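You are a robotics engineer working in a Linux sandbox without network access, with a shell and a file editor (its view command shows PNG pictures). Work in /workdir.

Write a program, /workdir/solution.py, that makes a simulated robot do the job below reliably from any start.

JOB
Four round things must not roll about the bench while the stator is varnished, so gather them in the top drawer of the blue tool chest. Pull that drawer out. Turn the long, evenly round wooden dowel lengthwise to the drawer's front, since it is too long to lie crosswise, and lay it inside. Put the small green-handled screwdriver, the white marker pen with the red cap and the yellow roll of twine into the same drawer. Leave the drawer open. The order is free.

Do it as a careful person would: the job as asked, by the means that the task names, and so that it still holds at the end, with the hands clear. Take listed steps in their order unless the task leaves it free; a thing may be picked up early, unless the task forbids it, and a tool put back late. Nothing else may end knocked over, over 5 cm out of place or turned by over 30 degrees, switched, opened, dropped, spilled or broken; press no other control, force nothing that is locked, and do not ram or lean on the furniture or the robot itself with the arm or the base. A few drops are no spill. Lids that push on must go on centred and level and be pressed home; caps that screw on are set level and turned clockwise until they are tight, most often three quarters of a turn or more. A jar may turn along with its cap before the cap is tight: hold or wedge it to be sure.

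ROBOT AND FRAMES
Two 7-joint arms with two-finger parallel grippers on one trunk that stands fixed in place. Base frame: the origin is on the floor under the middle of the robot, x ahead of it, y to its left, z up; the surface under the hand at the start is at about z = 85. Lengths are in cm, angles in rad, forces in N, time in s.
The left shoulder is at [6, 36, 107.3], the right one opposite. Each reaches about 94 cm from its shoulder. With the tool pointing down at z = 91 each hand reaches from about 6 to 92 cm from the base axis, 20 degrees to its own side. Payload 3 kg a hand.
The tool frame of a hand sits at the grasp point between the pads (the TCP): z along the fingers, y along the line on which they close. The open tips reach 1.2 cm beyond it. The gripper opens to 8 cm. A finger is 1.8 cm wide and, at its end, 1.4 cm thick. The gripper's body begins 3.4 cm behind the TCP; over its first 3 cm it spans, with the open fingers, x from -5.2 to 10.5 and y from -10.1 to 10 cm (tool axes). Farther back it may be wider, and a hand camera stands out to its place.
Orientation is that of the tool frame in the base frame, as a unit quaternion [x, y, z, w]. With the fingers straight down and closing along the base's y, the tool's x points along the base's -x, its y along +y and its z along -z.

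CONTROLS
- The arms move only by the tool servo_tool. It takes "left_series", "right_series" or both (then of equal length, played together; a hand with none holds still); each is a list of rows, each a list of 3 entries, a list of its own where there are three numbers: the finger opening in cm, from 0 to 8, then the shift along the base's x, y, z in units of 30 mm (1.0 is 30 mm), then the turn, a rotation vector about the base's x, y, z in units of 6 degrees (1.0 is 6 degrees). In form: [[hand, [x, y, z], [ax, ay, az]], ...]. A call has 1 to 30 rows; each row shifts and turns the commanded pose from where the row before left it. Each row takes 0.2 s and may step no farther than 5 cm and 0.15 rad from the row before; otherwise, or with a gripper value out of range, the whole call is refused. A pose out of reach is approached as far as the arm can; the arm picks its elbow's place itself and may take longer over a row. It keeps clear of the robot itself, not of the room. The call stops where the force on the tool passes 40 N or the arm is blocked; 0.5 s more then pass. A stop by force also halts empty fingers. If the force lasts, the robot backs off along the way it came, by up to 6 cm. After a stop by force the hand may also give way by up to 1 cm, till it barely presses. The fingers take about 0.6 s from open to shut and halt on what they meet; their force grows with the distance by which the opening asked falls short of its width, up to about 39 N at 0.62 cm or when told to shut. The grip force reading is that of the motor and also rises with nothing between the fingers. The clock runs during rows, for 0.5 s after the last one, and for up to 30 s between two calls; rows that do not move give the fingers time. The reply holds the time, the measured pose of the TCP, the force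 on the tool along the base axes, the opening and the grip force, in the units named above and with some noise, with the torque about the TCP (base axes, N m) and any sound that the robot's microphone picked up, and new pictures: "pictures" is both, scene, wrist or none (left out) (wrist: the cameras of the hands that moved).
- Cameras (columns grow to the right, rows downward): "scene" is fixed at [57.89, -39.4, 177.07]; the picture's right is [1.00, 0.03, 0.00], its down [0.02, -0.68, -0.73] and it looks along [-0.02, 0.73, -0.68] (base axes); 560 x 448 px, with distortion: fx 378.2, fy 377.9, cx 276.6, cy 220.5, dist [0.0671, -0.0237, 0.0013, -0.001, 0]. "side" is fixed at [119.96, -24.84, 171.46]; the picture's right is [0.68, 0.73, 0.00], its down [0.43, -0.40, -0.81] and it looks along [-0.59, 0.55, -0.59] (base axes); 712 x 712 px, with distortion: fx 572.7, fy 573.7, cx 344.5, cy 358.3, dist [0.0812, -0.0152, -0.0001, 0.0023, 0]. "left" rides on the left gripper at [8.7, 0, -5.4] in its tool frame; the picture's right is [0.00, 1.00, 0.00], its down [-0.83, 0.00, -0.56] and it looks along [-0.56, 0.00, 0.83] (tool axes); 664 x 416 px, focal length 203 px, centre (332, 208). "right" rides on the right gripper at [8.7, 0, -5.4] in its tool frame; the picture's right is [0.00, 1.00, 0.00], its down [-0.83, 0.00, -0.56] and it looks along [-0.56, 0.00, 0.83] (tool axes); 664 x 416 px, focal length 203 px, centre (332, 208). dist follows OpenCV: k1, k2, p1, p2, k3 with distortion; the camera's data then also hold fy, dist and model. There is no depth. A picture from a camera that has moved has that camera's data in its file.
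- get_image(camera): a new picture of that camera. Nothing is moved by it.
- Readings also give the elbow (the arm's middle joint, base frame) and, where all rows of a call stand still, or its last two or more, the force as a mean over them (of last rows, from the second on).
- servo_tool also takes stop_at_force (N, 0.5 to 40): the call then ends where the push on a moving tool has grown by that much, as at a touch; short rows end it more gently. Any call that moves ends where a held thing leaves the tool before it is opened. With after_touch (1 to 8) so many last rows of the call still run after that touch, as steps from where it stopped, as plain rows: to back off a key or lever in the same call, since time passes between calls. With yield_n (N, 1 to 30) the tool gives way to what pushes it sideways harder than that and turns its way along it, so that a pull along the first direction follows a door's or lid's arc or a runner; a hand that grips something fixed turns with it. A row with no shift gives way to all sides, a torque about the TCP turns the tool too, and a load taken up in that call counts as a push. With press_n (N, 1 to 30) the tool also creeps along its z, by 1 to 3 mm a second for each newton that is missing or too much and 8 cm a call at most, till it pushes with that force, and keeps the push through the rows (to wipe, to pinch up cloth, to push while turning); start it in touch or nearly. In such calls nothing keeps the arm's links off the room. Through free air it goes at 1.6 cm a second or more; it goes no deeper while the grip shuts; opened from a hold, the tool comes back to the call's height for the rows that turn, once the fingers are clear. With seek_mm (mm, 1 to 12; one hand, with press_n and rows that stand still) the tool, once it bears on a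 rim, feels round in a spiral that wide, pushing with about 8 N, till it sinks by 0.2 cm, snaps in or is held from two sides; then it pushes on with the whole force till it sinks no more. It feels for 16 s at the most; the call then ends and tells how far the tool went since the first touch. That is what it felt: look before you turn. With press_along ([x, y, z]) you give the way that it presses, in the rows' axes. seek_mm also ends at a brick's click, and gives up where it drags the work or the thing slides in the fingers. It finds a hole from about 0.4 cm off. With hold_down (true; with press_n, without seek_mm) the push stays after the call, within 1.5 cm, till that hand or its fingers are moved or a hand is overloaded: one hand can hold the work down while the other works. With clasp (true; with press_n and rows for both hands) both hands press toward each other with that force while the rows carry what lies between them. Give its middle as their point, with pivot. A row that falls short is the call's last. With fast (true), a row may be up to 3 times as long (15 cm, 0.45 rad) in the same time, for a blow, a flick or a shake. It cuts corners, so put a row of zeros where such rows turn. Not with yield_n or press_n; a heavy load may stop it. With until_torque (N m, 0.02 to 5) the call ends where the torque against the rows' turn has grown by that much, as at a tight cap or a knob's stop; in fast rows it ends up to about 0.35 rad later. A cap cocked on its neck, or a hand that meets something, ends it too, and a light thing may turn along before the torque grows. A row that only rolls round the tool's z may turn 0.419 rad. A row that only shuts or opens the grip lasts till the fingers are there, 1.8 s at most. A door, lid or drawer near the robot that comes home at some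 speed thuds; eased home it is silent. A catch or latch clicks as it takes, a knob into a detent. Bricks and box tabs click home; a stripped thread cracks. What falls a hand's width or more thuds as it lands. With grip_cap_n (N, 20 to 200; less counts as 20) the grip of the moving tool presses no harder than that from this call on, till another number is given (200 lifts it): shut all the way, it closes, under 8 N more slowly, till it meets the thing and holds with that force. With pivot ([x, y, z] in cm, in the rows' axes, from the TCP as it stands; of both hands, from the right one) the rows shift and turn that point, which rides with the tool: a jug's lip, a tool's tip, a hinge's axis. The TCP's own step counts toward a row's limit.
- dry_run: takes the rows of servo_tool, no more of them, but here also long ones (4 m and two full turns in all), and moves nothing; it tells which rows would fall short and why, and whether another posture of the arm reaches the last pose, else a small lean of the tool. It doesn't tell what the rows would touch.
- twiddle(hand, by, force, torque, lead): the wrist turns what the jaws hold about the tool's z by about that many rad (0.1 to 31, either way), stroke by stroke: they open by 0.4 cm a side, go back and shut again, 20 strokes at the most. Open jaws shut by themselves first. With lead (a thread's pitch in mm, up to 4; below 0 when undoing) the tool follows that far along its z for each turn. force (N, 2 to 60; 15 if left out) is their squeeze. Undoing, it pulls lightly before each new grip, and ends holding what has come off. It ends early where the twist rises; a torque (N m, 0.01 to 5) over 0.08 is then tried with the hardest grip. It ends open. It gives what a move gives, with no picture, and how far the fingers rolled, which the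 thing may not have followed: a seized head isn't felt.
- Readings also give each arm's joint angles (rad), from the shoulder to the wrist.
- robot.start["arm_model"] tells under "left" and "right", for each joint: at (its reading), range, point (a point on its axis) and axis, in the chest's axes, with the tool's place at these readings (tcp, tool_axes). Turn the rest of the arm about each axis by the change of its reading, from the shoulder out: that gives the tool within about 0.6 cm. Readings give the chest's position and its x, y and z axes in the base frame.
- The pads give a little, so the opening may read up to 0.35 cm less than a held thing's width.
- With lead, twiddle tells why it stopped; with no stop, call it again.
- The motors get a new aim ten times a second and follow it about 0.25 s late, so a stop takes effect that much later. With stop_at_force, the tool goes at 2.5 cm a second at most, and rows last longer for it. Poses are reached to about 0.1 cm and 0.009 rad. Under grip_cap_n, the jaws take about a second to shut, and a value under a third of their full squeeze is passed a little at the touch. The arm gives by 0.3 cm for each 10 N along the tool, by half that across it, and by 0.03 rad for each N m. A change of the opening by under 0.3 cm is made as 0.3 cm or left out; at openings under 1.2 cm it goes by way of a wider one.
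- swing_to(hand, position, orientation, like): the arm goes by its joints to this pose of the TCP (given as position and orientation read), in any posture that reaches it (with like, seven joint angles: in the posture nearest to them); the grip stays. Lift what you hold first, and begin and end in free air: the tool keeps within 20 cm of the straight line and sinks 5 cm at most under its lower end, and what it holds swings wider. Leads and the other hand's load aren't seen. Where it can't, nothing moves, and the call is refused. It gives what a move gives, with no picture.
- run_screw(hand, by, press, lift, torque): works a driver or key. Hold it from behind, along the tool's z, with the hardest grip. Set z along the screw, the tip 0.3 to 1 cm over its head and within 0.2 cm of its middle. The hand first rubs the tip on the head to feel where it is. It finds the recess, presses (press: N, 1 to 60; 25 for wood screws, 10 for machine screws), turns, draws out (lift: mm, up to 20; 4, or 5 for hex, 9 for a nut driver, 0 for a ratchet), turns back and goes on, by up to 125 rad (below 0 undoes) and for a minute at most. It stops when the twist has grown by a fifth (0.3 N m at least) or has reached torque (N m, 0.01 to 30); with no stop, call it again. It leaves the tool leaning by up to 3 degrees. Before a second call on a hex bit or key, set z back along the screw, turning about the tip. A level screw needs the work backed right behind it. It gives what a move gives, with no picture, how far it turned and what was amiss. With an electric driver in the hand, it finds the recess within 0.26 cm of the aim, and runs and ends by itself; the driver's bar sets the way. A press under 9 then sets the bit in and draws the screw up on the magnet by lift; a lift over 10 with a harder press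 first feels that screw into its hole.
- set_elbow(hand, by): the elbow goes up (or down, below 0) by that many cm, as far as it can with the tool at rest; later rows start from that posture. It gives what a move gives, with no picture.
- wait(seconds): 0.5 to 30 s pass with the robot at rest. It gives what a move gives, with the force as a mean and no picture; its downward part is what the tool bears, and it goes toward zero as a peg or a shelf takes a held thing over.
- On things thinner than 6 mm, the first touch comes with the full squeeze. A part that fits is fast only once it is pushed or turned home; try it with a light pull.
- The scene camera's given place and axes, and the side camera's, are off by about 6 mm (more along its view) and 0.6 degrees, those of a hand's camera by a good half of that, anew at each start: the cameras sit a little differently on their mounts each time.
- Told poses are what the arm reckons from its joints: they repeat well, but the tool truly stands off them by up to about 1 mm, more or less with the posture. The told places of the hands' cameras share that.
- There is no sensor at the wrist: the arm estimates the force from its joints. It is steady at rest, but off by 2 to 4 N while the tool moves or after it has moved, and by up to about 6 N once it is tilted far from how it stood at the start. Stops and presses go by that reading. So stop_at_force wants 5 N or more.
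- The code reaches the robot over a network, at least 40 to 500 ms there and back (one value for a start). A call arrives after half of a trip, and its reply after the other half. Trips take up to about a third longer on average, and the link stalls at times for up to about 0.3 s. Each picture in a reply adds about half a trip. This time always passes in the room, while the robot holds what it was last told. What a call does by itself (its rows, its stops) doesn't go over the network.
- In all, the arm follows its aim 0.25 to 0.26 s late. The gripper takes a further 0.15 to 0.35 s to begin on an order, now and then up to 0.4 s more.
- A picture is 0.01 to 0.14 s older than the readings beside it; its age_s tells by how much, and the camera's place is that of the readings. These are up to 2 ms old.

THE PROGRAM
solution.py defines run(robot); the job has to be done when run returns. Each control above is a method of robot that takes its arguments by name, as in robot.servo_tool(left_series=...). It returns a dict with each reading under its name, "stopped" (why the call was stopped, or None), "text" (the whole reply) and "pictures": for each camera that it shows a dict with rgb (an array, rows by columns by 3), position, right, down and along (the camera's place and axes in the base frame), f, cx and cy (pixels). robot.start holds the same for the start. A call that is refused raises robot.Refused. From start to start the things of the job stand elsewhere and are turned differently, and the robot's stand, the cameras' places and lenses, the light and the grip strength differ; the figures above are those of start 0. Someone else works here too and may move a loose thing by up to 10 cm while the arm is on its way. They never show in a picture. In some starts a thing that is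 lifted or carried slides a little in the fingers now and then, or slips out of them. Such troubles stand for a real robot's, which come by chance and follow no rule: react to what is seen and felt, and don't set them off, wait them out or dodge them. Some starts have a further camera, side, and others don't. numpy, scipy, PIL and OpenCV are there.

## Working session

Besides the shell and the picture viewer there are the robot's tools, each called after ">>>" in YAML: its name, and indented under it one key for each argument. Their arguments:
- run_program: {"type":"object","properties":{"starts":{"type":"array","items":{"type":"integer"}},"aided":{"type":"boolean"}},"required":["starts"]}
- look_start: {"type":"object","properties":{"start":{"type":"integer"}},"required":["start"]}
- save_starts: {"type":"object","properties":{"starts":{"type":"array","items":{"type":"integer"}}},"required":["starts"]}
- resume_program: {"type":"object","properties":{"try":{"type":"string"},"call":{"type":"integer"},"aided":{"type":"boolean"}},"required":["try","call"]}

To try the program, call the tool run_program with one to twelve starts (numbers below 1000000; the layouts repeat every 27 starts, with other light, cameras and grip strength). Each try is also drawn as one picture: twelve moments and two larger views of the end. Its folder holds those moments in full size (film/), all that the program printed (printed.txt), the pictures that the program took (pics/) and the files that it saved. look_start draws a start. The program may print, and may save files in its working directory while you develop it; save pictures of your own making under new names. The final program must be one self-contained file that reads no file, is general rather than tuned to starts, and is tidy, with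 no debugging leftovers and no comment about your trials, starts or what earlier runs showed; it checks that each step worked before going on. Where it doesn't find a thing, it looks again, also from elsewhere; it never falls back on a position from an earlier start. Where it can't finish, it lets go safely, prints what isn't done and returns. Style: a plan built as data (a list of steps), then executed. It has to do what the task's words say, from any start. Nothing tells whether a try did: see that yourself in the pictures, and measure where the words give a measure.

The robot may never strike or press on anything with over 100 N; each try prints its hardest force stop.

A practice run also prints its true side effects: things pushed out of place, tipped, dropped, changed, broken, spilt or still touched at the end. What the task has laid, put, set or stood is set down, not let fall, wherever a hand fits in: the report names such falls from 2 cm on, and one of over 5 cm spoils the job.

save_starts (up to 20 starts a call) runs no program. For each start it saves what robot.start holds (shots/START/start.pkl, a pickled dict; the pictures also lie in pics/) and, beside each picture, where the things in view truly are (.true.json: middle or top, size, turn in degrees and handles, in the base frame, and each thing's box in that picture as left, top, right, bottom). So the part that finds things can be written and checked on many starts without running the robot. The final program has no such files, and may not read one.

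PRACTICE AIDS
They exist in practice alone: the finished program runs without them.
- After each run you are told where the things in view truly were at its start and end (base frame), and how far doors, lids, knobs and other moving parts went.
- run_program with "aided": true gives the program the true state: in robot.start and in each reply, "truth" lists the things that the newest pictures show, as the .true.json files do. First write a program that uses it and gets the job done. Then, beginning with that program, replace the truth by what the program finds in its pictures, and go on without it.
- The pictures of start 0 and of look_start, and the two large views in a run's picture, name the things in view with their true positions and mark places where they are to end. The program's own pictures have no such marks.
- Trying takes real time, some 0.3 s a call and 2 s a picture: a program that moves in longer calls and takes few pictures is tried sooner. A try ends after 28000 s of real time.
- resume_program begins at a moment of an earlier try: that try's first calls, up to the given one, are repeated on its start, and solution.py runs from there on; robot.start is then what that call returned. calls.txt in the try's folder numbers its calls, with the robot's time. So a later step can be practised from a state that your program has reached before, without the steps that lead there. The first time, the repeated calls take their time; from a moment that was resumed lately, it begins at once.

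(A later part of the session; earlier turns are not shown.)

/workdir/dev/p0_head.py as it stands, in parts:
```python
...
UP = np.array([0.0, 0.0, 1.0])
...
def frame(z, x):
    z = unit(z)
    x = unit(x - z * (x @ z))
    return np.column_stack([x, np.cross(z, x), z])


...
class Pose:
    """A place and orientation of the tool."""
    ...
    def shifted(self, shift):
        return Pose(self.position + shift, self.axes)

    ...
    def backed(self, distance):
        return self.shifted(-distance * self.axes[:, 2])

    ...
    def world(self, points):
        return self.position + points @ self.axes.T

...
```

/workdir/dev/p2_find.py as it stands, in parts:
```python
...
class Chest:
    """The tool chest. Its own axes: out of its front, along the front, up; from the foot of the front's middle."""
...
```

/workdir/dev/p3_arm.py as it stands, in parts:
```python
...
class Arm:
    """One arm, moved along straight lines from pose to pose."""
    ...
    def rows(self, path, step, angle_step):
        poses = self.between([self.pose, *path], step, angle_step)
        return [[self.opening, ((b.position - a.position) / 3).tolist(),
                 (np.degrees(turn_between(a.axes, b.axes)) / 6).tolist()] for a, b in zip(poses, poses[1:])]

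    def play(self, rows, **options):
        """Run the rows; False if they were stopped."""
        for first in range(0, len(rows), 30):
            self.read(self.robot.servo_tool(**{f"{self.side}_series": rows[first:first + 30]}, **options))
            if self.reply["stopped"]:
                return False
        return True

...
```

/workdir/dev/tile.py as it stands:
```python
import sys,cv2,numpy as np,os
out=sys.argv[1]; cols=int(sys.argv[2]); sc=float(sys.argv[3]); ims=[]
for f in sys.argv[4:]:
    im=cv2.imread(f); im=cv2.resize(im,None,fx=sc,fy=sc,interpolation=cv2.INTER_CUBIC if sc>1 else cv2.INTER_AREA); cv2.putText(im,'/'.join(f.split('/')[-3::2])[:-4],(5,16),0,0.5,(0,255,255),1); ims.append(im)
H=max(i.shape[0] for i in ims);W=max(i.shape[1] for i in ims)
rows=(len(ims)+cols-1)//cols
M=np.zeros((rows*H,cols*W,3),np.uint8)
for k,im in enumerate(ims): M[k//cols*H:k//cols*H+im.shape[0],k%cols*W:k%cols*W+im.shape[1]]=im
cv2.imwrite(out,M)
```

```bash
cd /workdir/runs; cut -c1-200 006_start0/log.txt | sed -n '1,175p' | grep -v " pic$" | sed 's/q\[.*\]//' | head -150; for s in 7 21; do tail -22 006_start$s/log.txt | cut -c1-260 | grep -v '^    \|File'; done
```

```text
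> park ()
> survey ()
  #2 t7 n6  p[ 43.93  44.   123.98] F[-2.  1.  0.] gap7.99/0  
  #4 t8 n4  p[ 42.    32.97 123.97] F[-0.  1. -1.] gap7.99/0  
  #6 t10 n3  p[ 40.    22.01 124.08] F[-0.  1. -0.] gap7.99/0  
  #8 t11 n3  p[ 41.08  11.01 124.02] F[-0.  0. -1.] gap7.99/0  
  #10 t12 n3  p[ 37.91  -0.   124.01] F[-0.  0. -0.] gap7.99/0  
  #12 t14 n3  p[ 39.07 -10.   123.91] F[-2.  1.  1.] gap7.99/0  
  #14 t15 n3  p[ 36.04 -19.94 124.02] F[-1. -1. -0.] gap7.99/0  
  #16 t17 n3  p[ 44.67 -16.67 124.02] F[-1. -0.  0.] gap7.99/0  
  #18 t18 n4  p[ 51.98  -8.   124.03] F[-1. -1.  1.] gap7.99/0  
  #20 t20 n4  p[ 57.11   2.92 123.9 ] F[-1.  0. -0.] gap7.99/0  
  #22 t22 n6  p[ 59.96  14.08 124.07] F[ 1. -0. -1.] gap7.99/0  
  #24 t24 n5  p[ 60.    25.99 123.99] F[ 0. -2. -1.] gap7.99/0  
  #26 t25 n3  p[ 55.99  36.01 123.95] F[-1. -0. -1.] gap7.99/0  
< calibrate ([ 0.18 -0.05 -0.03  0.    0.   -0.  ], 84.9789918281233) [5.6s]
< find_chest chest [72.26 61.47 84.98] 237.99 drawn 0.00 f0.81 err [-0.9  -1.22  0.02] [4.6s]
< find_thing screwd [55.92  2.58 86.03] yaw-179 f0.76 err(-0.0 0.1 -0.1 0) [5.3s]
< find_thing marker [41.38 26.58 85.91] yaw-136 f0.84 err(0.1 0.1 0.0 0) [3.7s]
< find_thing roll o [66.89 26.74 87.73] yaw153 f0.71 err(0.1 -0.1 0.0 -1) [2.5s]
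< find_thing wooden [63.24 31.53 86.36] yaw58 f0.75 err(0.0 -0.0 0.1 0) [3.8s]
> measure ()
> look_at_chest ()
  #28 t62 n26  p[ 57.3   44.85 127.15][22.02 -3.87 42.17] F[-0.  0. -0.] gap7.99/0  
  #30 t63 n4  p[ 51.31  58.14 131.05][ 13.93 -16.    46.07] F[-0. -1. -0.] gap7.99/0  
  #32 t65 n5  p[ 67.57  50.14 126.95][12.09  2.03 41.97] F[-2. -0. -0.] gap7.99/0  
< measure_chest chest [71.17 63.12 84.98] 238.72 drawn 0.00 f0.55 err [-0.07  0.54  0.02] [0.3s]
> open_drawer ()
  #34 t72 n29  p[ 67.45  56.95 109.58][ 7.21  0.03 24.6 ] F[-2. -0. -1.] gap4.19/0  
  #35 t74 n10 {'stop_': 8} p[ 69.46  60.34 109.62][ 3.26 -0.01 24.64] F[-1. -0. -0.] gap4.19/0  
  #36 t76 n3  p[ 69.47  60.34 109.59][ 3.26 -0.   24.61] F[-2.  0. -0.] gap2.39/39  
  #37 t83 n30 {'stop_': 25, 'yield': 8} p[ 61.64  47.49 109.59][18.31 -0.03 24.61] F[1. 4. 1.] gap2.39/39  
  #38 t84 n3 {'stop_': 25, 'yield': 8} p[ 60.89  46.21 109.58][19.79 -0.   24.6 ] F[ 0.  3. -0.] gap2.39/40  
  #39 t86 n17 {'stop_': 8} p[ 60.36  45.36 109.59][20.79 -0.01 24.61] F[-2.  2.  0.] gap2.39/38  stopped in row 10 (left hand): the force on the tool changed by as
  #40 t88 n3  p[ 60.38  45.27 109.62][20.86  0.05 24.64] F[-2.  1.  0.] gap4.19/0  
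  #41 t90 n6  p[ 57.76  41.04 123.02][25.83  0.01 38.04] F[-2.  0.  1.] gap4.19/0  
> inspect_drawer ()
> look_at_chest ()
  #42 t95 n23  p[ 55.54  62.21 125.04][  8.89 -12.88  40.06] F[ 0. -1. -0.] gap7.99/0  
  #44 t97 n4  p[ 67.29  54.89 124.03][ 9.05  0.96 39.05] F[-0.  0.  0.] gap7.99/0  
< measure_drawer chest [71.17 63.12 84.98] 238.72 drawn 17.80 f0.55 err [-0.07  0.54  0.02] [0.1s]
< find_thing screwd [ 81.96  59.49 108.03] yaw149 f0.21 err(-27.0 -56.3 21.9 -32) [0.7s]
< find_thing marker [ 60.13  49.89 107.91] yaw50 f0.20 err(-29.6 -3.7 22.0 -174) [0.5s]
< find_thing roll o [ 52.37  78.59 109.73] yaw-10 f0.01 err(-35.7 40.1 22.0 16) [0.4s]
< find_thing wooden [ 53.41  74.94 108.36] yaw2 f0.00 err(31.7 31.3 22.1 -56) [0.6s]
> stow (screwdriver)
> pick (screwdriver)
> sight (screwdriver)
  #46 t103 n14  p[ 52.54   4.74 119.91][59.57 14.39 34.93] F[ 1.  1. -0.] gap7.99/0  
< find_thing screwd [55.99  2.58 86.03] yaw-179 f0.76 err(-0.1 0.1 -0.1 0) [0.6s]
  place cost 0.79 at [  5.7  -16.3   23.05] ang -180 n5 [0.2s]
  place cost 0.83 at [  5.7  -16.3   23.05] ang -180 n5 [0.2s]
  place cost 0.75 at [  5.7  -16.3   23.05] ang -180 n5 [0.3s]
< grasp (Grasp(t-5.5 way-1 p0 r0 k0 play3.0 run7), True) [1.5s]
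  #48 t110 n22  p[ 61.55   2.64 109.97][56.69 23.18 24.99] F[-1.  0.  1.] gap7.99/0  
  #49 t112 n7  p[61.46  2.75 93.36][56.64 23.05  8.38] F[-0.  0.  1.] gap5.09/0  
< refine ['refine_lying', 'pick'] screwd [55.49  2.61 86.03] yaw-179 f0.92 err(0.4 0.1 -0.1 0) moved 0.50 
  #51 t117 n19 {'stop_': 6.0} p[61.03  2.71 86.42][56.9  22.7   1.44] F[-1.  0.  2.] gap5.09/0  
< refine ['refine_lying', 'pick'] screwd [55.54  2.53 86.03] yaw-179 f0.71 err(0.4 0.2 -0.1 0) moved 0.09 
  #53 t119 n3  p[61.02  2.7  86.43][56.91 22.7   1.45] F[-1.  0.  2.] gap1.98/39  
  #54 t123 n19  p[ 60.94   2.7  120.03][56.95 22.63 35.05] F[ 0.  0. -1.] gap1.98/39  
  place cost 0.79 at [  5.7  -16.3   23.05] ang -180 n5 [0.1s]
  #55 t130 n30  p[ 54.35  35.13 122.61][32.66  0.16 37.63] F[ 0. -0. -1.] gap1.98/39  
  #56 t135 n22  p[ 49.5   58.91 124.61][ 14.85 -16.33  39.63] F[-1. -2. -1.] gap1.98/39  
> look_at_load ()
< refine ['look_at_load', 'g'] screwd [ 52.05  63.04 121.87] yaw58 f0.68 err(0.2 -0.1 -0.5 0) moved 1.05 inhand [-5.53  0.01  0.75] [-1.    0.    0.07] <- [-5.54  0.01  0.37] [-1.  0. -0.]
> lay ()
  #58 t136 n1  p[ 49.62  58.96 124.51][ 14.74 -16.25  39.53] F[-1. -1. -0.] gap1.98/40  
  #59 t143 n30 {'stop_': 8} p[ 50.19  59.86 113.38][ 13.68 -16.23  28.4 ] F[-1. -0. -1.] gap1.98/38  
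  #60 t148 n21 {'stop_': 8} p[ 51.44  61.89 108.91][ 11.29 -16.22  23.93] F[-1. -0.  0.] gap1.98/39  
  #61 t150 n10 {'stop_': 5} p[ 51.44  61.91 108.39][ 11.28 -16.23  23.41] F[-0.  0.  2.] gap1.98/39  stopped in row 8 (left hand): the force on the tool changed by
  #62 t151 n3  p[ 51.44  61.92 108.39][ 11.27 -16.23  23.41] F[-0.  0.  1.] gap2.99/0  
  #63 t153 n5  p[ 51.43  61.87 112.4 ][ 11.32 -16.22  27.42] F[-2.  1. -1.] gap2.99/0  
  #64 t154 n2  p[ 51.41  61.91 119.95][ 11.29 -16.25  34.97] F[-1. -0. -1.] gap2.99/0  
> inspect_drawer ()
> look_at_chest ()
  #65 t155 n2  p[ 55.36  62.21 125.  ][  8.99 -13.03  40.02] F[-1. -0. -1.] gap7.96/0  
  #67 t157 n4  p[ 67.44  54.86 123.92][ 9.    1.11 38.94] F[-1. -0.  0.] gap7.96/0  
< measure_drawer chest [71.17 63.12 84.98] 238.72 drawn 17.75 f0.55 err [-0.07  0.54  0.02] [0.1s]
< find_thing screwd [ 54.32  66.05 108.03] yaw59 f0.95 err(-0.1 0.0 0.0 -0) [0.7s]
< find_thing marker [ 52.95  62.74 107.91] yaw-121 f0.06 err(-33.3 -17.9 22.0 15) [0.5s]
< find_thing roll o [ 53.06  77.56 109.73] yaw-15 f0.01 err(-34.6 39.5 22.0 11) [0.3s]
< find_thing wooden [ 53.64  76.69 108.36] yaw-8 f0.00 err(33.3 32.1 22.1 -66) [0.4s]
> stow (marker pen)
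> pick (marker pen)
> sight (marker pen)
  #69 t162 n11  p[ 37.42  27.62 119.91][ 47.86 -10.41  34.93] F[-1.  0.  1.] gap7.96/0  
< find_thing marker [41.41 26.59 85.91] yaw-137 f0.86 err(0.1 0.1 0.0 -1) [0.4s]
  place cost 0.35 at [  7.9  -10.9   22.93] ang -180 n3 [0.1s]
  place cost 0.35 at [  7.9  -10.9   22.93] ang 0 n3 [0.1s]
< grasp (Grasp(t0.3 way1 p0 r0 k0 play3.0 run7), True) [0.3s]
  #71 t166 n11  p[ 41.29  26.47 110.06][46.84 -6.51 25.08] F[ 0. -1.  1.] gap7.96/0  
  #72 t168 n7  p[41.17 26.4  93.38][46.96 -6.57  8.4 ] F[-2.  1. -0.] gap4.75/0  
< refine ['refine_lying', 'pick'] marker [41.39 26.67 85.91] yaw-137 f0.85 err(0.0 0.0 0.0 -1) moved 0.09 
  #74 t172 n19 {'stop_': 6.0} p[41.22 26.43 86.43][46.91 -6.54  1.45] F[-1. -0.  0.] gap4.75/0  
< refine ['refine_lying', 'pick'] marker [41.45 26.77 85.91] yaw-136 f0.67 err(-0.1 -0.0 0.0 -0) moved 0.12 
  #76 t174 n3  p[41.2  26.43 86.47][46.92 -6.56  1.49] F[-1. -0.  1.] gap1.58/39  
  #77 t179 n19  p[ 41.15  26.53 120.02][46.86 -6.66 35.04] F[-1. -0. -1.] gap1.58/39  
  place cost 0.35 at [  7.9  -10.9   22.93] ang 0 n3 [0.1s]
  #78 t183 n16  p[ 57.67  61.7  120.  ][  8.22 -10.8   35.02] F[-2. -1. -1.] gap1.58/39  
> look_at_load ()
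< refine ['look_at_load', 'g'] marker [ 57.77  61.98 119.99] yaw-121 f0.66 err(0.1 0.1 0.6 -0) moved 1.14 inhand [-0.29  0.06  0.01] [1.   0.   0.09] <- [-0.29  0.06  0.52] [1. 0. 0.]
> lay ()
  #80 t184 n1  p[ 57.67  61.7  119.95][  8.22 -10.8   34.97] F[-2.  0. -1.] gap1.58/39  
  #81 t190 n28 {'stop_': 8} p[ 57.65  61.72 109.13][  8.22 -10.82  24.15] F[-2.  0.  0.] gap1.58/39  
  #82 t192 n11 {'stop_': 5} p[ 57.7   61.67 108.46][  8.23 -10.75  23.48] F[-2.  0.  0.] gap1.58/39  stopped in row 9 (left hand): the force on the tool changed by
  #83 t194 n3  p[ 57.61  61.69 108.45][  8.26 -10.84  23.47] F[-1.  0.  0.] gap2.57/0  
  #84 t196 n5  p[ 57.66  61.71 112.44][  8.22 -10.81  27.46] F[-1.  1. -1.] gap2.57/0  
  #85 t197 n2  p[ 57.64  61.66 119.92][  8.27 -10.8   34.94] F[-0.  0. -2.] gap2.57/0  
> inspect_drawer ()
> look_at_chest ()
  #86 t198 n2  p[ 55.37  62.28 125.  ][  8.92 -13.06  40.02] F[-1.  0. -1.] gap7.97/0  
  #88 t200 n4  p[ 67.27  54.87 123.94][ 9.08  0.96 38.96] F[-0. -1.  1.] gap7.97/0  
< measure_drawer chest [71.17 63.12 84.98] 238.72 drawn 17.75 f0.55 err [-0.07  0.54  0.02] [0.1s]
< find_thing screwd [ 54.31  66.04 108.03] yaw58 f0.94 err(-0.1 0.1 0.0 -1) [0.9s]
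< find_thing marker [ 57.74  62.17 107.91] yaw-122 f0.80 err(-0.2 0.0 0.0 -1) [0.6s]
< find_thing roll o [ 50.87  77.67 109.73] yaw-25 f0.01 err(-36.7 38.6 22.0 1) [0.4s]
< find_thing wooden [ 55.12  76.15 108.36] yaw8 f0.00 err(33.6 30.5 22.1 -50) [0.6s]
> stow (roll of twine)
> pick (roll of twine)
> sight (roll of twine)
  #90 t205 n9  p[ 62.99  27.41 119.99][34.77 11.55 35.01] F[-2.  0.  0.] gap7.97/0  
< find_thing roll o [67.05 26.8  87.73] yaw-25 f0.69 err(0.2 -0.0 0.0 1) [0.3s]
  place cost 1.51 at [ 5.1  -4.9  24.75] ang -180 n3 [0.5s]
  place cost 0.85 at [ 4.7  -4.2  24.75] ang 0 n3 [0.3s]
  place cost 1.94 at [ 5.1  -4.9  24.75] ang 0 n3 [0.7s]
  place cost 5.19 at [ 7.5  -4.9  24.75] ang -180 n3 [4.4s]
  place cost 1.33 at [ 5.1  -5.6  24.75] ang 0 n3 [0.5s]
< grasp (Grasp(t1.0 way1 p0 r24 k35 play3.0 run7), True) [9.2s]
  #92 t221 n27  p[ 68.42  23.19 110.06][35.56 18.39 25.08] F[-2. -0. -1.] gap7.97/0  
  #93 t223 n7  p[68.54 23.36 94.86][35.35 18.4   9.88] F[-2.  0.  1.] gap7.97/0  
< refine ['refine_lying', 'pick'] roll o [66.28 26.89 87.73] yaw-27 f0.78 err(-0.6 -0.3 0.0 -1) moved 0.81 
  #95 t228 n19 {'stop_': 6.0} p[67.41 25.98 88.68][33.7  16.07  3.7 ] F[-1.  0.  1.] gap7.97/0  stopped in row 19 (left hand): the force on the tool changed by as 
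  #96 t229 n1  p[67.29 25.94 88.94][33.79 15.99  3.96] F[-1.  0. -0.] gap7.97/0  
< refine ['refine_lying', 'pick'] roll o [65.58 27.57 87.73] yaw-26 f0.56 err(-1.5 0.0 0.0 -0) moved 0.99 
  #98 t231 n3  p[67.33 25.95 89.01][33.76 16.02  4.03] F[-1.  1.  4.] gap5.15/37  
  #99 t235 n18  p[ 67.67  23.3  119.95][35.85 17.69 34.97] F[ 0.  0. -1.] gap5.11/37  
  place cost 0.74 at [ 5.1  -6.3  24.75] ang 0 n3 [0.3s]
  #100 t242 n30  p[ 64.61  45.52 119.89][18.45  3.54 34.91] F[-1. -0. -1.] gap5.11/36  
  #101 t247 n21  p[ 62.49  61.01 119.92][ 6.31 -6.32 34.94] F[-2. -1. -0.] gap5.11/36  
> look_at_load ()
< measure_chest chest [80.09 86.09 85.21] 58.85 drawn 0.00 f0.22 err [-33.59  -0.5   -0.21] [0.4s]
> open_drawer ()
  #34 t78 n30  p[ 69.98  85.   124.82][-6.17  8.09 39.61] F[-1.  2.  1.] gap4.21/0 q[-0.4  0.9 -0.4  0.5 -0.3  1.4 -0.6] 
  #35 t79 n21  p[ 69.97  84.99 124.75][-6.18  8.09 39.54] F[-1.  1. -0.] gap4.21/0 q[-0.4  0.9 -0.4  0.5 -0.3  1.4 -0.6] 
! open_drawer: the left arm did not reach its pose
Traceback (most recent call last):
<run_path>.Trouble: the left arm did not reach its pose

  #33 pic
< measure_chest chest [81.5  53.02 84.77] 238.75 drawn 0.00 f0.57 err [0.01 0.19 0.23] [0.3s]
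> open_drawer ()
  #34 t68 n29  p[ 70.4   41.09 125.24][15.96 -3.3  40.47] F[-0.  1.  1.] gap4.22/0 q[-0.   0.8  0.3  0.4 -0.6  2.2  0.6] 
! open_drawer: the left arm did not reach its pose
Traceback (most recent call last):
<run_path>.Trouble: the left arm did not reach its pose
```

View /workdir/runs/006_start0/film.png

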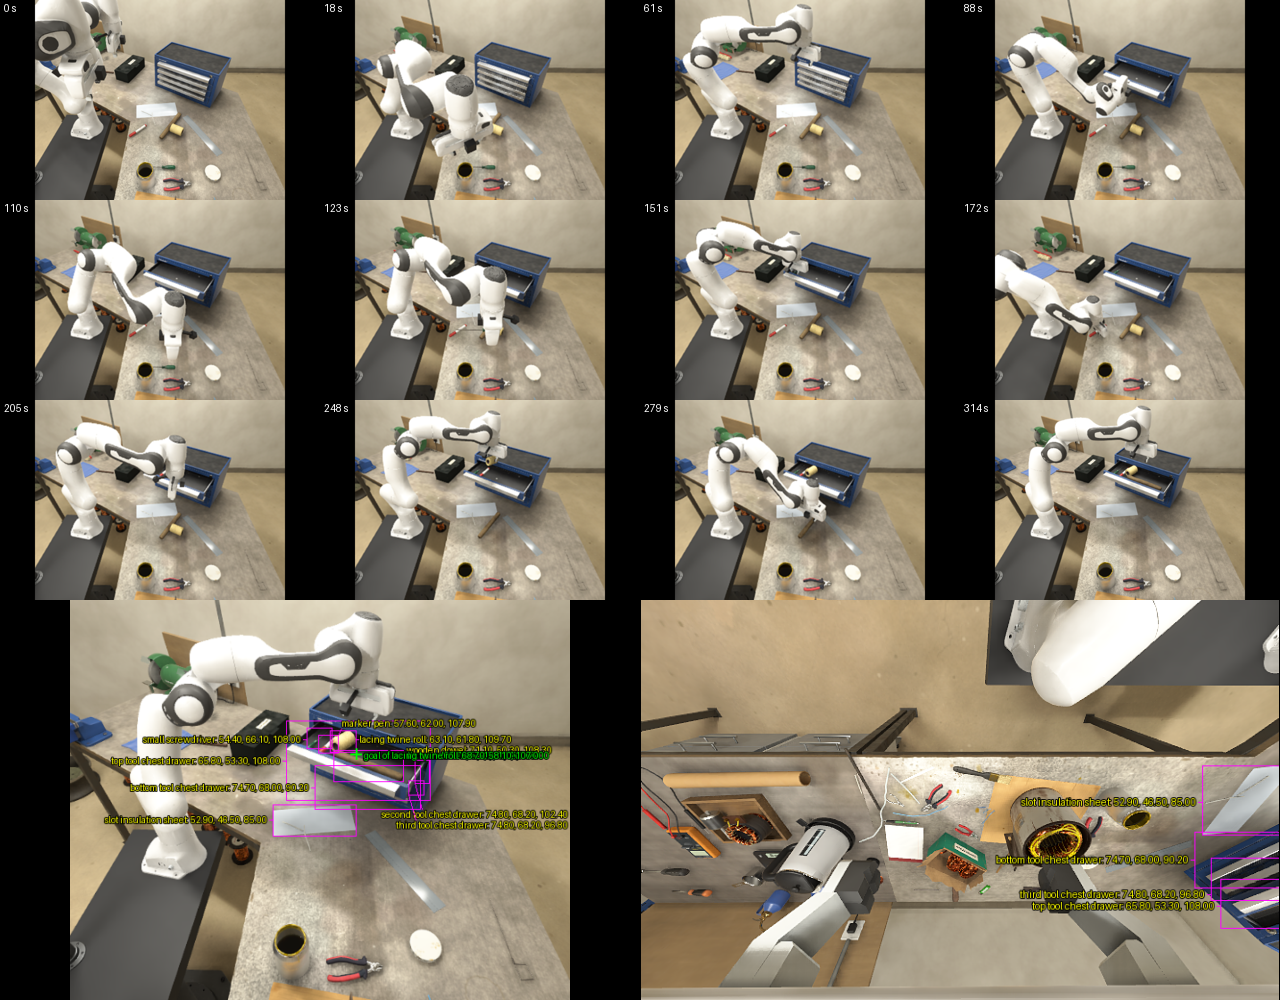

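```bash
cd /workdir/runs; cat > ../dev/lg.sh <<'E'
#!/bin/bash
# key lines of a log
grep -v '^  #\|^> look_at_chest\|^> sight\|^> pick\|^> lay\|^> inspect\|^> look_at_load\|place cost\|f0.[01][0-9] err' /workdir/runs/$1/log.txt | sed "s/\['refine_lying', //; s/'\]//; s/ \[[0-9.]*s\]$//" | cut -c1-${2:-170}
E
chmod +x ../dev/lg.sh; sed -n '/#101/,$p' 006_start0/log.txt | grep -v 'pic$\|f0.[01]' | cut -c1-190; grep -A9 "^> measure" 006_start21/log.txt | grep '#' | grep -v pic| cut -c1-200; grep -h "calibrate\|_chest ch" 006_start*/log.txt; cd ../dev; python tile.py ../view/a.png 4 1.6 ../runs/006_start{0,7,13,21}/relief.png
```

```text
  #101 t247 n21  p[ 62.49  61.01 119.92][ 6.31 -6.32 34.94] F[-2. -1. -0.] gap5.11/36 q[-1.1  0.3  0.8  1.5 -0.2  1.5  0.7] 
> look_at_load ()
< refine ['look_at_load', 'g'] roll o [ 62.98  61.89 119.03] yaw-121 f0.65 err(-0.4 -0.2 0.6 3) moved 1.04 inhand [-1.    0.03  0.89] [ 0.99 -0.   -0.16] <- [-1.03  0.03  1.32] [ 1. -0. -0.]
> lay ()
  #103 t248 n1  p[ 62.66  61.14 119.94][ 6.11 -6.24 34.96] F[-2. -1.  0.] gap5.11/37 q[-1.1  0.3  0.8  1.5 -0.2  1.5  0.7] 
  #104 t253 n21 {'stop_': 8} p[ 62.7   61.12 111.7 ][ 6.11 -6.2  26.72] F[-1.  1.  0.] gap5.11/36 q[-1.1  0.3  0.8  1.7 -0.2  1.3  0.7] 
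  #105 t256 n11 {'stop_': 5} p[ 62.6   61.14 111.14][ 6.14 -6.29 26.16] F[-1. -0.  1.] gap5.06/33 q[-1.1  0.3  0.8  1.7 -0.2  1.2  0.7] stopped in row 9 (left hand): the force on the tool ch
  #106 t257 n3  p[ 62.6   61.14 111.14][ 6.14 -6.29 26.16] F[-1. -0.  1.] gap6.05/0 q[-1.1  0.3  0.8  1.7 -0.2  1.2  0.7] 
  #107 t259 n5  p[ 62.57  61.14 115.15][ 6.16 -6.32 30.17] F[-0.  1. -1.] gap6.05/0 q[-1.1  0.2  0.8  1.6 -0.2  1.3  0.7] 
  #108 t260 n2  p[ 62.59  61.17 119.93][ 6.12 -6.32 34.95] F[-0.  0.  0.] gap6.05/0 q[-1.1  0.2  0.8  1.5 -0.2  1.5  0.7] 
> inspect_drawer ()
> look_at_chest ()
  #109 t261 n3  p[ 55.41  62.11 125.01][  9.05 -12.94  40.03] F[ 0. -1. -0.] gap7.99/0 q[-1.2  0.   0.7  1.6 -0.   1.5  0.5] 
  #111 t264 n4  p[ 67.24  54.98 124.07][ 9.    0.87 39.09] F[-0.  0. -1.] gap7.99/0 q[-0.9  0.4  0.8  1.2 -0.3  1.6  0.9] 
< measure_drawer chest [71.17 63.12 84.98] 238.72 drawn 17.75 f0.55 err [-0.07  0.54  0.02] [0.1s]
< find_thing screwd [ 54.33  66.03 108.03] yaw58 f0.94 err(-0.1 0.0 0.0 -1) [0.9s]
< find_thing marker [ 57.74  62.16 107.91] yaw-122 f0.78 err(-0.2 0.0 0.0 -1) [0.6s]
< find_thing roll o [ 63.97  62.67 109.73] yaw-134 f0.67 err(-1.4 -0.0 0.0 -1) [0.4s]
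> stow (wooden dowel)
> pick (wooden dowel)
> sight (wooden dowel)
  #113 t269 n8  p[ 59.36  31.89 119.87][32.82  6.13 34.89] F[-2.  1.  0.] gap7.99/0 q[-1.  -0.2  1.   1.8  0.2  1.4 -0.1] 
< find_thing wooden [62.33 31.99 86.36] yaw57 f0.86 err(-0.1 -0.0 0.1 -0) [0.3s]
  place cost 1.51 at [11.    6.5  23.38] ang 90 n3 [0.1s]
  place cost 1.51 at [11.    6.5  23.38] ang -90 n3 [0.1s]
  place cost 1.71 at [11.    5.8  23.38] ang 90 n3 [0.1s]
  place cost 1.51 at [11.    6.5  23.38] ang -90 n3 [0.1s]
  place cost 1.51 at [11.    6.5  23.38] ang 90 n3 [0.1s]
  place cost 1.71 at [11.    5.8  23.38] ang -90 n3 [0.1s]
  place cost 1.98 at [11.    5.1  23.38] ang 90 n3 [0.1s]
  place cost 1.51 at [11.    6.5  23.38] ang -90 n3 [0.1s]
  no more places [0.4s]
  no more places [0.4s]
< grasp (Grasp(t0.0 way1 p0 r0 k0 play3.0 run7), True) [1.7s]
  #115 t277 n23  p[59.64 27.57 93.76][36.37  8.61  8.78] F[-1. -0. -0.] gap7.99/0 q[-0.7  0.3  0.9  2.2 -0.3  0.8 -1.8] 
  #116 t279 n3  p[62.35 32.03 93.71][31.15  8.61  8.73] F[-2. -1.  0.] gap5.80/0 q[-0.7  0.3  0.8  2.1 -0.3  0.8 -1.9] 
< refine ['refine_lying', 'pick'] wooden [62.41 32.17 86.36] yaw57 f0.65 err(0.1 0.0 0.1 0) moved 0.20 
  #118 t283 n19 {'stop_': 6.0} p[62.45 32.16 86.68][30.99  8.63  1.7 ] F[-2.  2.  0.] gap5.80/0 q[-0.6  0.5  0.7  2.1 -0.5  0.7 -1.8] 
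< refine ['refine_lying', 'pick'] wooden [62.59 32.65 86.36] yaw57 f0.39 err(0.6 0.1 0.1 -0) moved 0.56 
  #120 t286 n3  p[62.45 32.17 86.7 ][30.98  8.62  1.72] F[-2.  2.  1.] gap2.75/39 q[-0.6  0.5  0.7  2.1 -0.5  0.7 -1.8] 
  #121 t291 n22  p[ 59.58  27.68 119.91][36.31  8.5  34.93] F[-1.  1. -1.] gap2.75/38 q[-0.8 -0.1  0.9  1.8  0.1  1.4 -2.1] 
  place cost 1.27 at [11.    6.5  23.38] ang -90 n3 [0.1s]
  #122 t295 n19  p[ 71.05  50.34 119.92][10.99  6.54 34.94] F[-0. -0. -1.] gap2.75/39 q[-0.7  0.4  0.7  1.2 -0.3  1.6 -0.6] 
> look_at_load ()
< refine ['look_at_load', 'g'] wooden [ 70.81  50.44 119.98] yaw148 f0.70 err(0.5 -0.0 0.5 0) moved 0.55 inhand [ 0.26 -0.03 -0.06] [ 1.    0.   -0.01] <- [-0.01 -0.03  0.32] [1. 0. 0.]
> lay ()
  #124 t296 n1  p[ 71.04  50.31 119.98][11.02  6.54 35.  ] F[-1. -1. -1.] gap2.75/39 q[-0.7  0.4  0.7  1.2 -0.3  1.6 -0.6] 
  #125 t303 n28 {'stop_': 8} p[ 71.07  50.35 109.21][10.97  6.55 24.23] F[ 0.  0. -1.] gap2.75/39 q[-0.7  0.4  0.7  1.5 -0.3  1.3 -0.6] 
  #126 t305 n10 {'stop_': 5} p[ 70.96  50.32 108.67][11.05  6.47 23.69] F[-0.  0.  1.] gap2.75/39 q[-0.7  0.4  0.7  1.5 -0.3  1.3 -0.6] stopped in row 8 (left hand): the force on the tool ch
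  #127 t307 n3  p[ 70.96  50.32 108.67][11.05  6.47 23.69] F[-0.  0. -0.] gap3.76/0 q[-0.7  0.4  0.7  1.5 -0.3  1.3 -0.6] 
  #128 t308 n5  p[ 70.92  50.4  112.74][11.    6.4  27.76] F[-1.  0. -1.] gap3.76/0 q[-0.7  0.4  0.6  1.5 -0.3  1.4 -0.6] 
  #129 t309 n2  p[ 70.92  50.32 119.95][11.07  6.44 34.97] F[ 1.  0. -1.] gap3.76/0 q[-0.7  0.4  0.6  1.2 -0.3  1.6 -0.6] 
> inspect_drawer ()
> look_at_chest ()
  #130 t312 n12  p[ 55.46  62.22 124.88][  8.93 -12.95  39.9 ] F[-0. -0. -1.] gap7.99/0 q[-0.9  0.   0.4  1.6  0.   1.5  0.5] 
  #132 t314 n4  p[ 67.28  54.91 123.99][ 9.04  0.94 39.01] F[-1.  2. -0.] gap7.99/0 q[-0.7  0.3  0.5  1.2 -0.2  1.6  0.8] 
< measure_drawer chest [71.17 63.12 84.98] 238.72 drawn 17.75 f0.55 err [-0.07  0.54  0.02] [0.1s]
< find_thing screwd [ 54.29  66.02 108.03] yaw58 f0.93 err(-0.1 0.1 0.0 -1) [0.7s]
< find_thing marker [ 57.73  62.17 107.91] yaw-121 f0.77 err(-0.2 0.0 0.0 -0) [0.5s]
< find_thing roll o [ 63.13  61.89 109.73] yaw-131 f0.84 err(-0.1 -0.0 0.0 1) [0.4s]
< find_thing wooden [ 70.9   50.22 108.36] yaw149 f0.81 err(0.1 0.2 0.1 -0) [0.4s]
  #28 t62 n27  p[ 67.63  36.01 126.76][22.06 -3.97 41.99] F[-1.  0. -0.] gap7.99/0 q[-0.4  0.3  0.5  1.3 -0.1  1.6  1.1] 
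  #30 t64 n4  p[ 61.34  49.12 130.67][ 13.99 -16.06  45.9 ] F[0. 0. 1.] gap7.99/0 q[-0.6  0.1  0.4  1.3 -0.   1.7  0.8] 
  #32 t65 n4  p[ 69.23  40.9  126.82][17.03 -5.08 42.05] F[-2. -1. -0.] gap7.99/0 q[-0.4  0.3  0.4  1.1 -0.1  1.7  1. ] 
< calibrate ([ 0.18 -0.05 -0.03  0.    0.   -0.  ], 84.9789918281233) [5.6s]
< find_chest chest [72.26 61.47 84.98] 237.99 drawn 0.00 f0.81 err [-0.9  -1.22  0.02] [4.6s]
< measure_chest chest [71.17 63.12 84.98] 238.72 drawn 0.00 f0.55 err [-0.07  0.54  0.02] [0.3s]
< calibrate ([-0.16  0.02 -0.63 -0.    0.    0.  ], 84.46078690570765) [6.7s]
< find_chest chest [66.46 67.3  84.46] 238.96 drawn 0.00 f0.89 err [-0.62 -0.15  0.54] [3.5s]
< measure_chest chest [66.46 68.03 84.46] 238.77 drawn 0.00 f0.56 err [0.   0.24 0.54] [0.4s]
< calibrate ([ 0.07  0.04 -0.26  0.    0.   -0.  ], 84.76928350661807) [6.9s]
< find_chest chest [82.29 52.96 84.77] 239.34 drawn 0.00 f0.80 err [ 0.36 -0.55  0.23] [4.0s]
< measure_chest chest [81.5  53.02 84.77] 238.75 drawn 0.00 f0.57 err [0.01 0.19 0.23] [0.3s]
< calibrate ([ 0.16 -0.23  0.14  0.01  0.    0.  ], 85.20756363523402) [6.4s]
< find_chest chest [78.73 84.29 85.21] 59.14 drawn 0.00 f0.63 err [-31.35  -0.58  -0.21] [3.1s]
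< measure_chest chest [80.09 86.09 85.21] 58.85 drawn 0.00 f0.22 err [-33.59  -0.5   -0.21] [0.4s]
```

View /workdir/view/a.png

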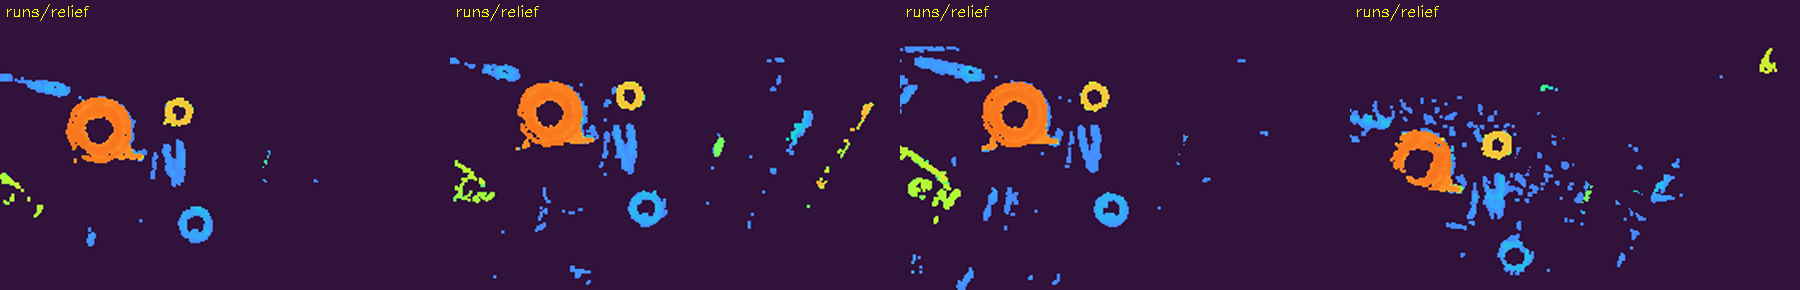

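```bash
cd /workdir/dev; cat p0_head.py p1_view.py p2_find.py p3_arm.py > ../solution.py; cat >> ../solution.py <<'E'
def run(robot):
    np.set_printoptions(precision=1,suppress=True)
    arm=Arm(robot,'left'); chest=Chest(np.array([81.5,53.02,85]),np.radians(238.75))
    on_pull = Pose(chest.world(Chest.PULL_REACH - 0.5, 0, 24.6), frame(-chest.out, -chest.side))
    path=[on_pull.backed(10).shifted(12 * UP), on_pull.backed(10), on_pull.backed(4)]
    o=robot.dry_run(left_series=arm.rows(path,10,0.5)); print({k:v for k,v in o.items() if k!='pictures'})
    o=robot.dry_run(left_series=arm.rows(path,4,0.14)); print(o['text'])
    mid=Pose(chest.world(25,-12,37),on_pull.axes)
    o=robot.dry_run(left_series=arm.rows([mid]+path[1:],10,0.5)); print(o['text'])
    arm.play(arm.rows(path,4,0.14)); print(arm.reply['text'][:700])
E
```

```text
(no output)
```

>>> resume_program:
  try: "006_start21"
  call: 33

```text
start 21: the program ran to its end; ended at 72 s after 4 calls; force stops 0; side effects: none; picture: runs/007_start21/film.png
truly, at the start (base frame, cm): top tool chest drawer middle [84.9, 58.2, 108.0], slid to 0.0 (shut 0.0, open 17.5); wooden dowel middle [73.2, 21.5, 86.3], turned 58.0 degrees; small screwdriver middle [58.7, -3.3, 86.1], turned 154.0 degrees; marker pen middle [56.7, 10.8, 85.9], turned 75.0 degrees; lacing twine roll middle [76.9, 16.9, 87.7], turned -116.0 degrees
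truly, at the end (base frame, cm): top tool chest drawer middle [84.9, 58.2, 108.0], slid to 0.0 (shut 0.0, open 17.5); wooden dowel middle [73.2, 21.5, 86.3], turned 58.0 degrees; small screwdriver middle [58.7, -3.3, 86.1], turned 154.0 degrees; marker pen middle [56.7, 10.8, 85.9], turned 75.0 degrees; lacing twine roll middle [76.9, 16.9, 87.7], turned -116.0 degrees; second tool chest drawer middle [84.9, 58.2, 102.4], slid to 0.0 (shut 0.0, open 17.5); third tool chest drawer middle [84.9, 58.2, 96.8], slid to 0.0 (shut 0.0, open 17.5); slot insulation sheet middle [62.9, 36.5, 85.0], its own corners [[47.2, 41.0, 85.0], [48.9, 28.0, 85.1], [78.7, 32.0, 85.0], [76.9, 44.9, 85.0]], 100% lying open; bottom tool chest drawer middle [84.7, 58.0, 90.2], slid to 0.0 (shut 0.0, open 17.5); sleeving offcut middle [61.0, 27.6, 85.1], turned -77.0 degrees; sleeving offcut middle [55.5, 32.9, 85.3], turned 152.0 degrees
truly, parts that move: top tool chest drawer slides from 0 (shut) to 175 (open) mm: 0 at the start, 0 to 0 on the way, 0 at the end; second tool chest drawer slides from 0 (shut) to 175 (open) mm: 0 at the start, 0 to 0 on the way, 0 at the end; third tool chest drawer slides from 0 (shut) to 175 (open) mm: 0 at the start, 0 to 0 on the way, 0 at the end; bottom tool chest drawer slides from 0 (shut) to 175 (open) mm: 0 at the start, 0 to 0 on the way, 0 at the end
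{'stopped': None, 'text': 'left hand would fall short: row 2 (row 2: the arm is stretched; short by 0.5 cm and 0.105 rad; another posture of the arm reaches the last pose)', 'left hand would fall short': 'row 2 (row 2: the arm is stretched; short by 0.5 cm and 0.105 rad; another posture of the arm reaches the last pose)'}
every row is in reach
every row is in reach
time_s: 71.6
left_position: [70.41, 41.16, 125.4]
left_orientation: [-0.296, 0.933, 0.195, -0.06]
left_contact_force: [0.2, 1.5, 1.4]
left_ft_torque: [-0.21, -0.01, 0.29]
left_finger_gap: 7.99
left_grip_force: 0.1
left_joint angles: [0.339, 0.869, -1.063, 0.469, 0.389, 2.149, 0.298]
left_elbow: [33.59, 33.89, 124.6]
left hand out of reach, approached as far as the arm can: row 7 (row 7: the arm is stretched; short by 0.4 cm and 0.105 rad)
right_position: [20.04, -57.93, 138.08]
right_orientation: [0.0, 1.0, 0.0, 0.0]
right_contact_force: [1.1, 0.6, -0.7]
right_ft_torque: [-0.04, -0.03, -0.06]
right_finger_gap: 7.99
right_grip_force: 0.0
right_joint angles: [0.349, -1.009, -0.454, 1.85, -0.47
```

```bash
cd /workdir/dev; python tile.py ../view/a.png 3 0.9 ../runs/006_start0/pics/{091,094,097,102,110,112,057,079,123}_left.png
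```

```text
[ WARN:0@0.015] global loadsave.cpp:275 findDecoder imread_('../runs/006_start0/pics/091_left.png'): can't open/read file: check file path/integrity
Traceback (most recent call last):
  File "/workdir/dev/tile.py", line 4, in <module>
    im=cv2.imread(f); im=cv2.resize(im,None,fx=sc,fy=sc,interpolation=cv2.INTER_CUBIC if sc>1 else cv2.INTER_AREA); cv2.putText(im,'/'.join(f.split('/')[-3::2])[:-4],(5,16),0,0.5,(0,255,255),1); ims.append(im)
                         ~~~~~~~~~~^^^^^^^^^^^^^^^^^^^^^^^^^^^^^^^^^^^^^^^^^^^^^^^^^^^^^^^^^^^^^^^^^^^^^^^^^^^^^^^
cv2.error: OpenCV(4.12.0) /io/opencv/modules/imgproc/src/resize.cpp:4208: error: (-215:Assertion failed) !ssize.empty() in function 'resize'
```

View /workdir/view/a.png

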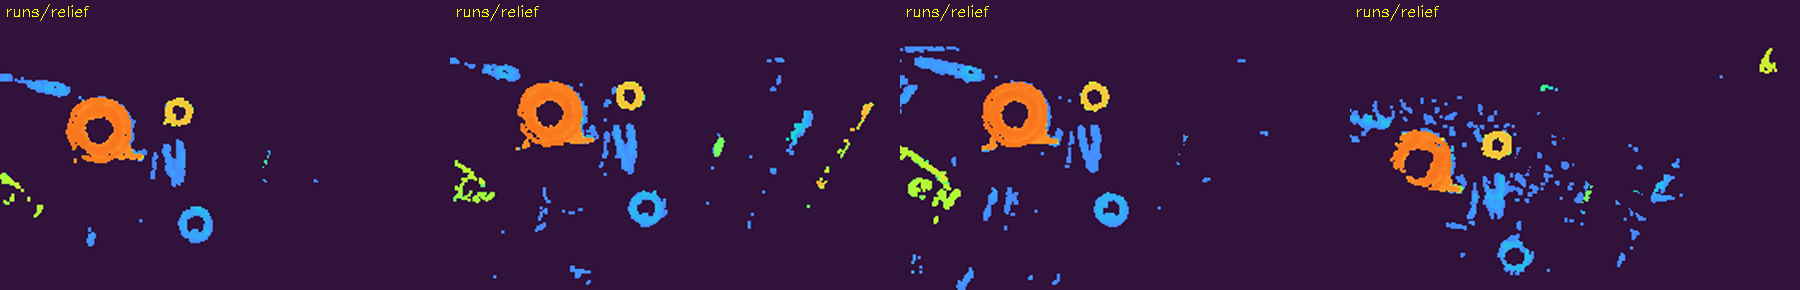

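```bash
cd /workdir/runs/006_start0; ls pics | grep png | tr '\n' ' '; sed -n '88,95p' calls.txt; ls ../006_start13/pics | grep png | wc -l
```

```text
000_left.png 000_right.png 000_scene.png 000_side.png 004_left.png 006_left.png 008_left.png 010_left.png 013_left.png 015_left.png 017_left.png 019_left.png 022_left.png 024_left.png 026_left.png 029_left.png 031_left.png 034_left.png 036_left.png 038_left.png 052_left.png 054_left.png 057_left.png 061_left.png 064_left.png 071_left.png 082_left.png 084_left.png 087_left.png 090_left.png 093_left.png 098_left.png 107_left.png 109_left.png 112_left.png 116_left.png 119_left.png 125_left.png 134_left.png 137_left.png 139_left.png 143_left.png 145_left.png 150_left.png 159_left.png 161_left.png 88 199.8 s servo_tool
89 199.9 s get_image
90 205.1 s servo_tool
91 205.2 s get_image
92 220.8 s servo_tool
93 222.8 s servo_tool
94 223.0 s get_image
95 227.8 s servo_tool
46
```

```bash
cd /workdir/dev; cat > pk.sh <<'E'
#!/bin/bash
# pk.sh run cols scale k1 k2 ... : tile the k-th left pictures
run=$1; cols=$2; sc=$3; shift 3; F=($(ls /workdir/runs/$run/pics/*_left.png)); L=""
for k in "$@"; do L="$L ${F[$k]}"; done; python /workdir/dev/tile.py /workdir/view/a.png $cols $sc $L
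E
chmod +x pk.sh; ./pk.sh 006_start0 3 0.85 31 32 33 34 35 36 22 28 40
```

```text
(no output)
```

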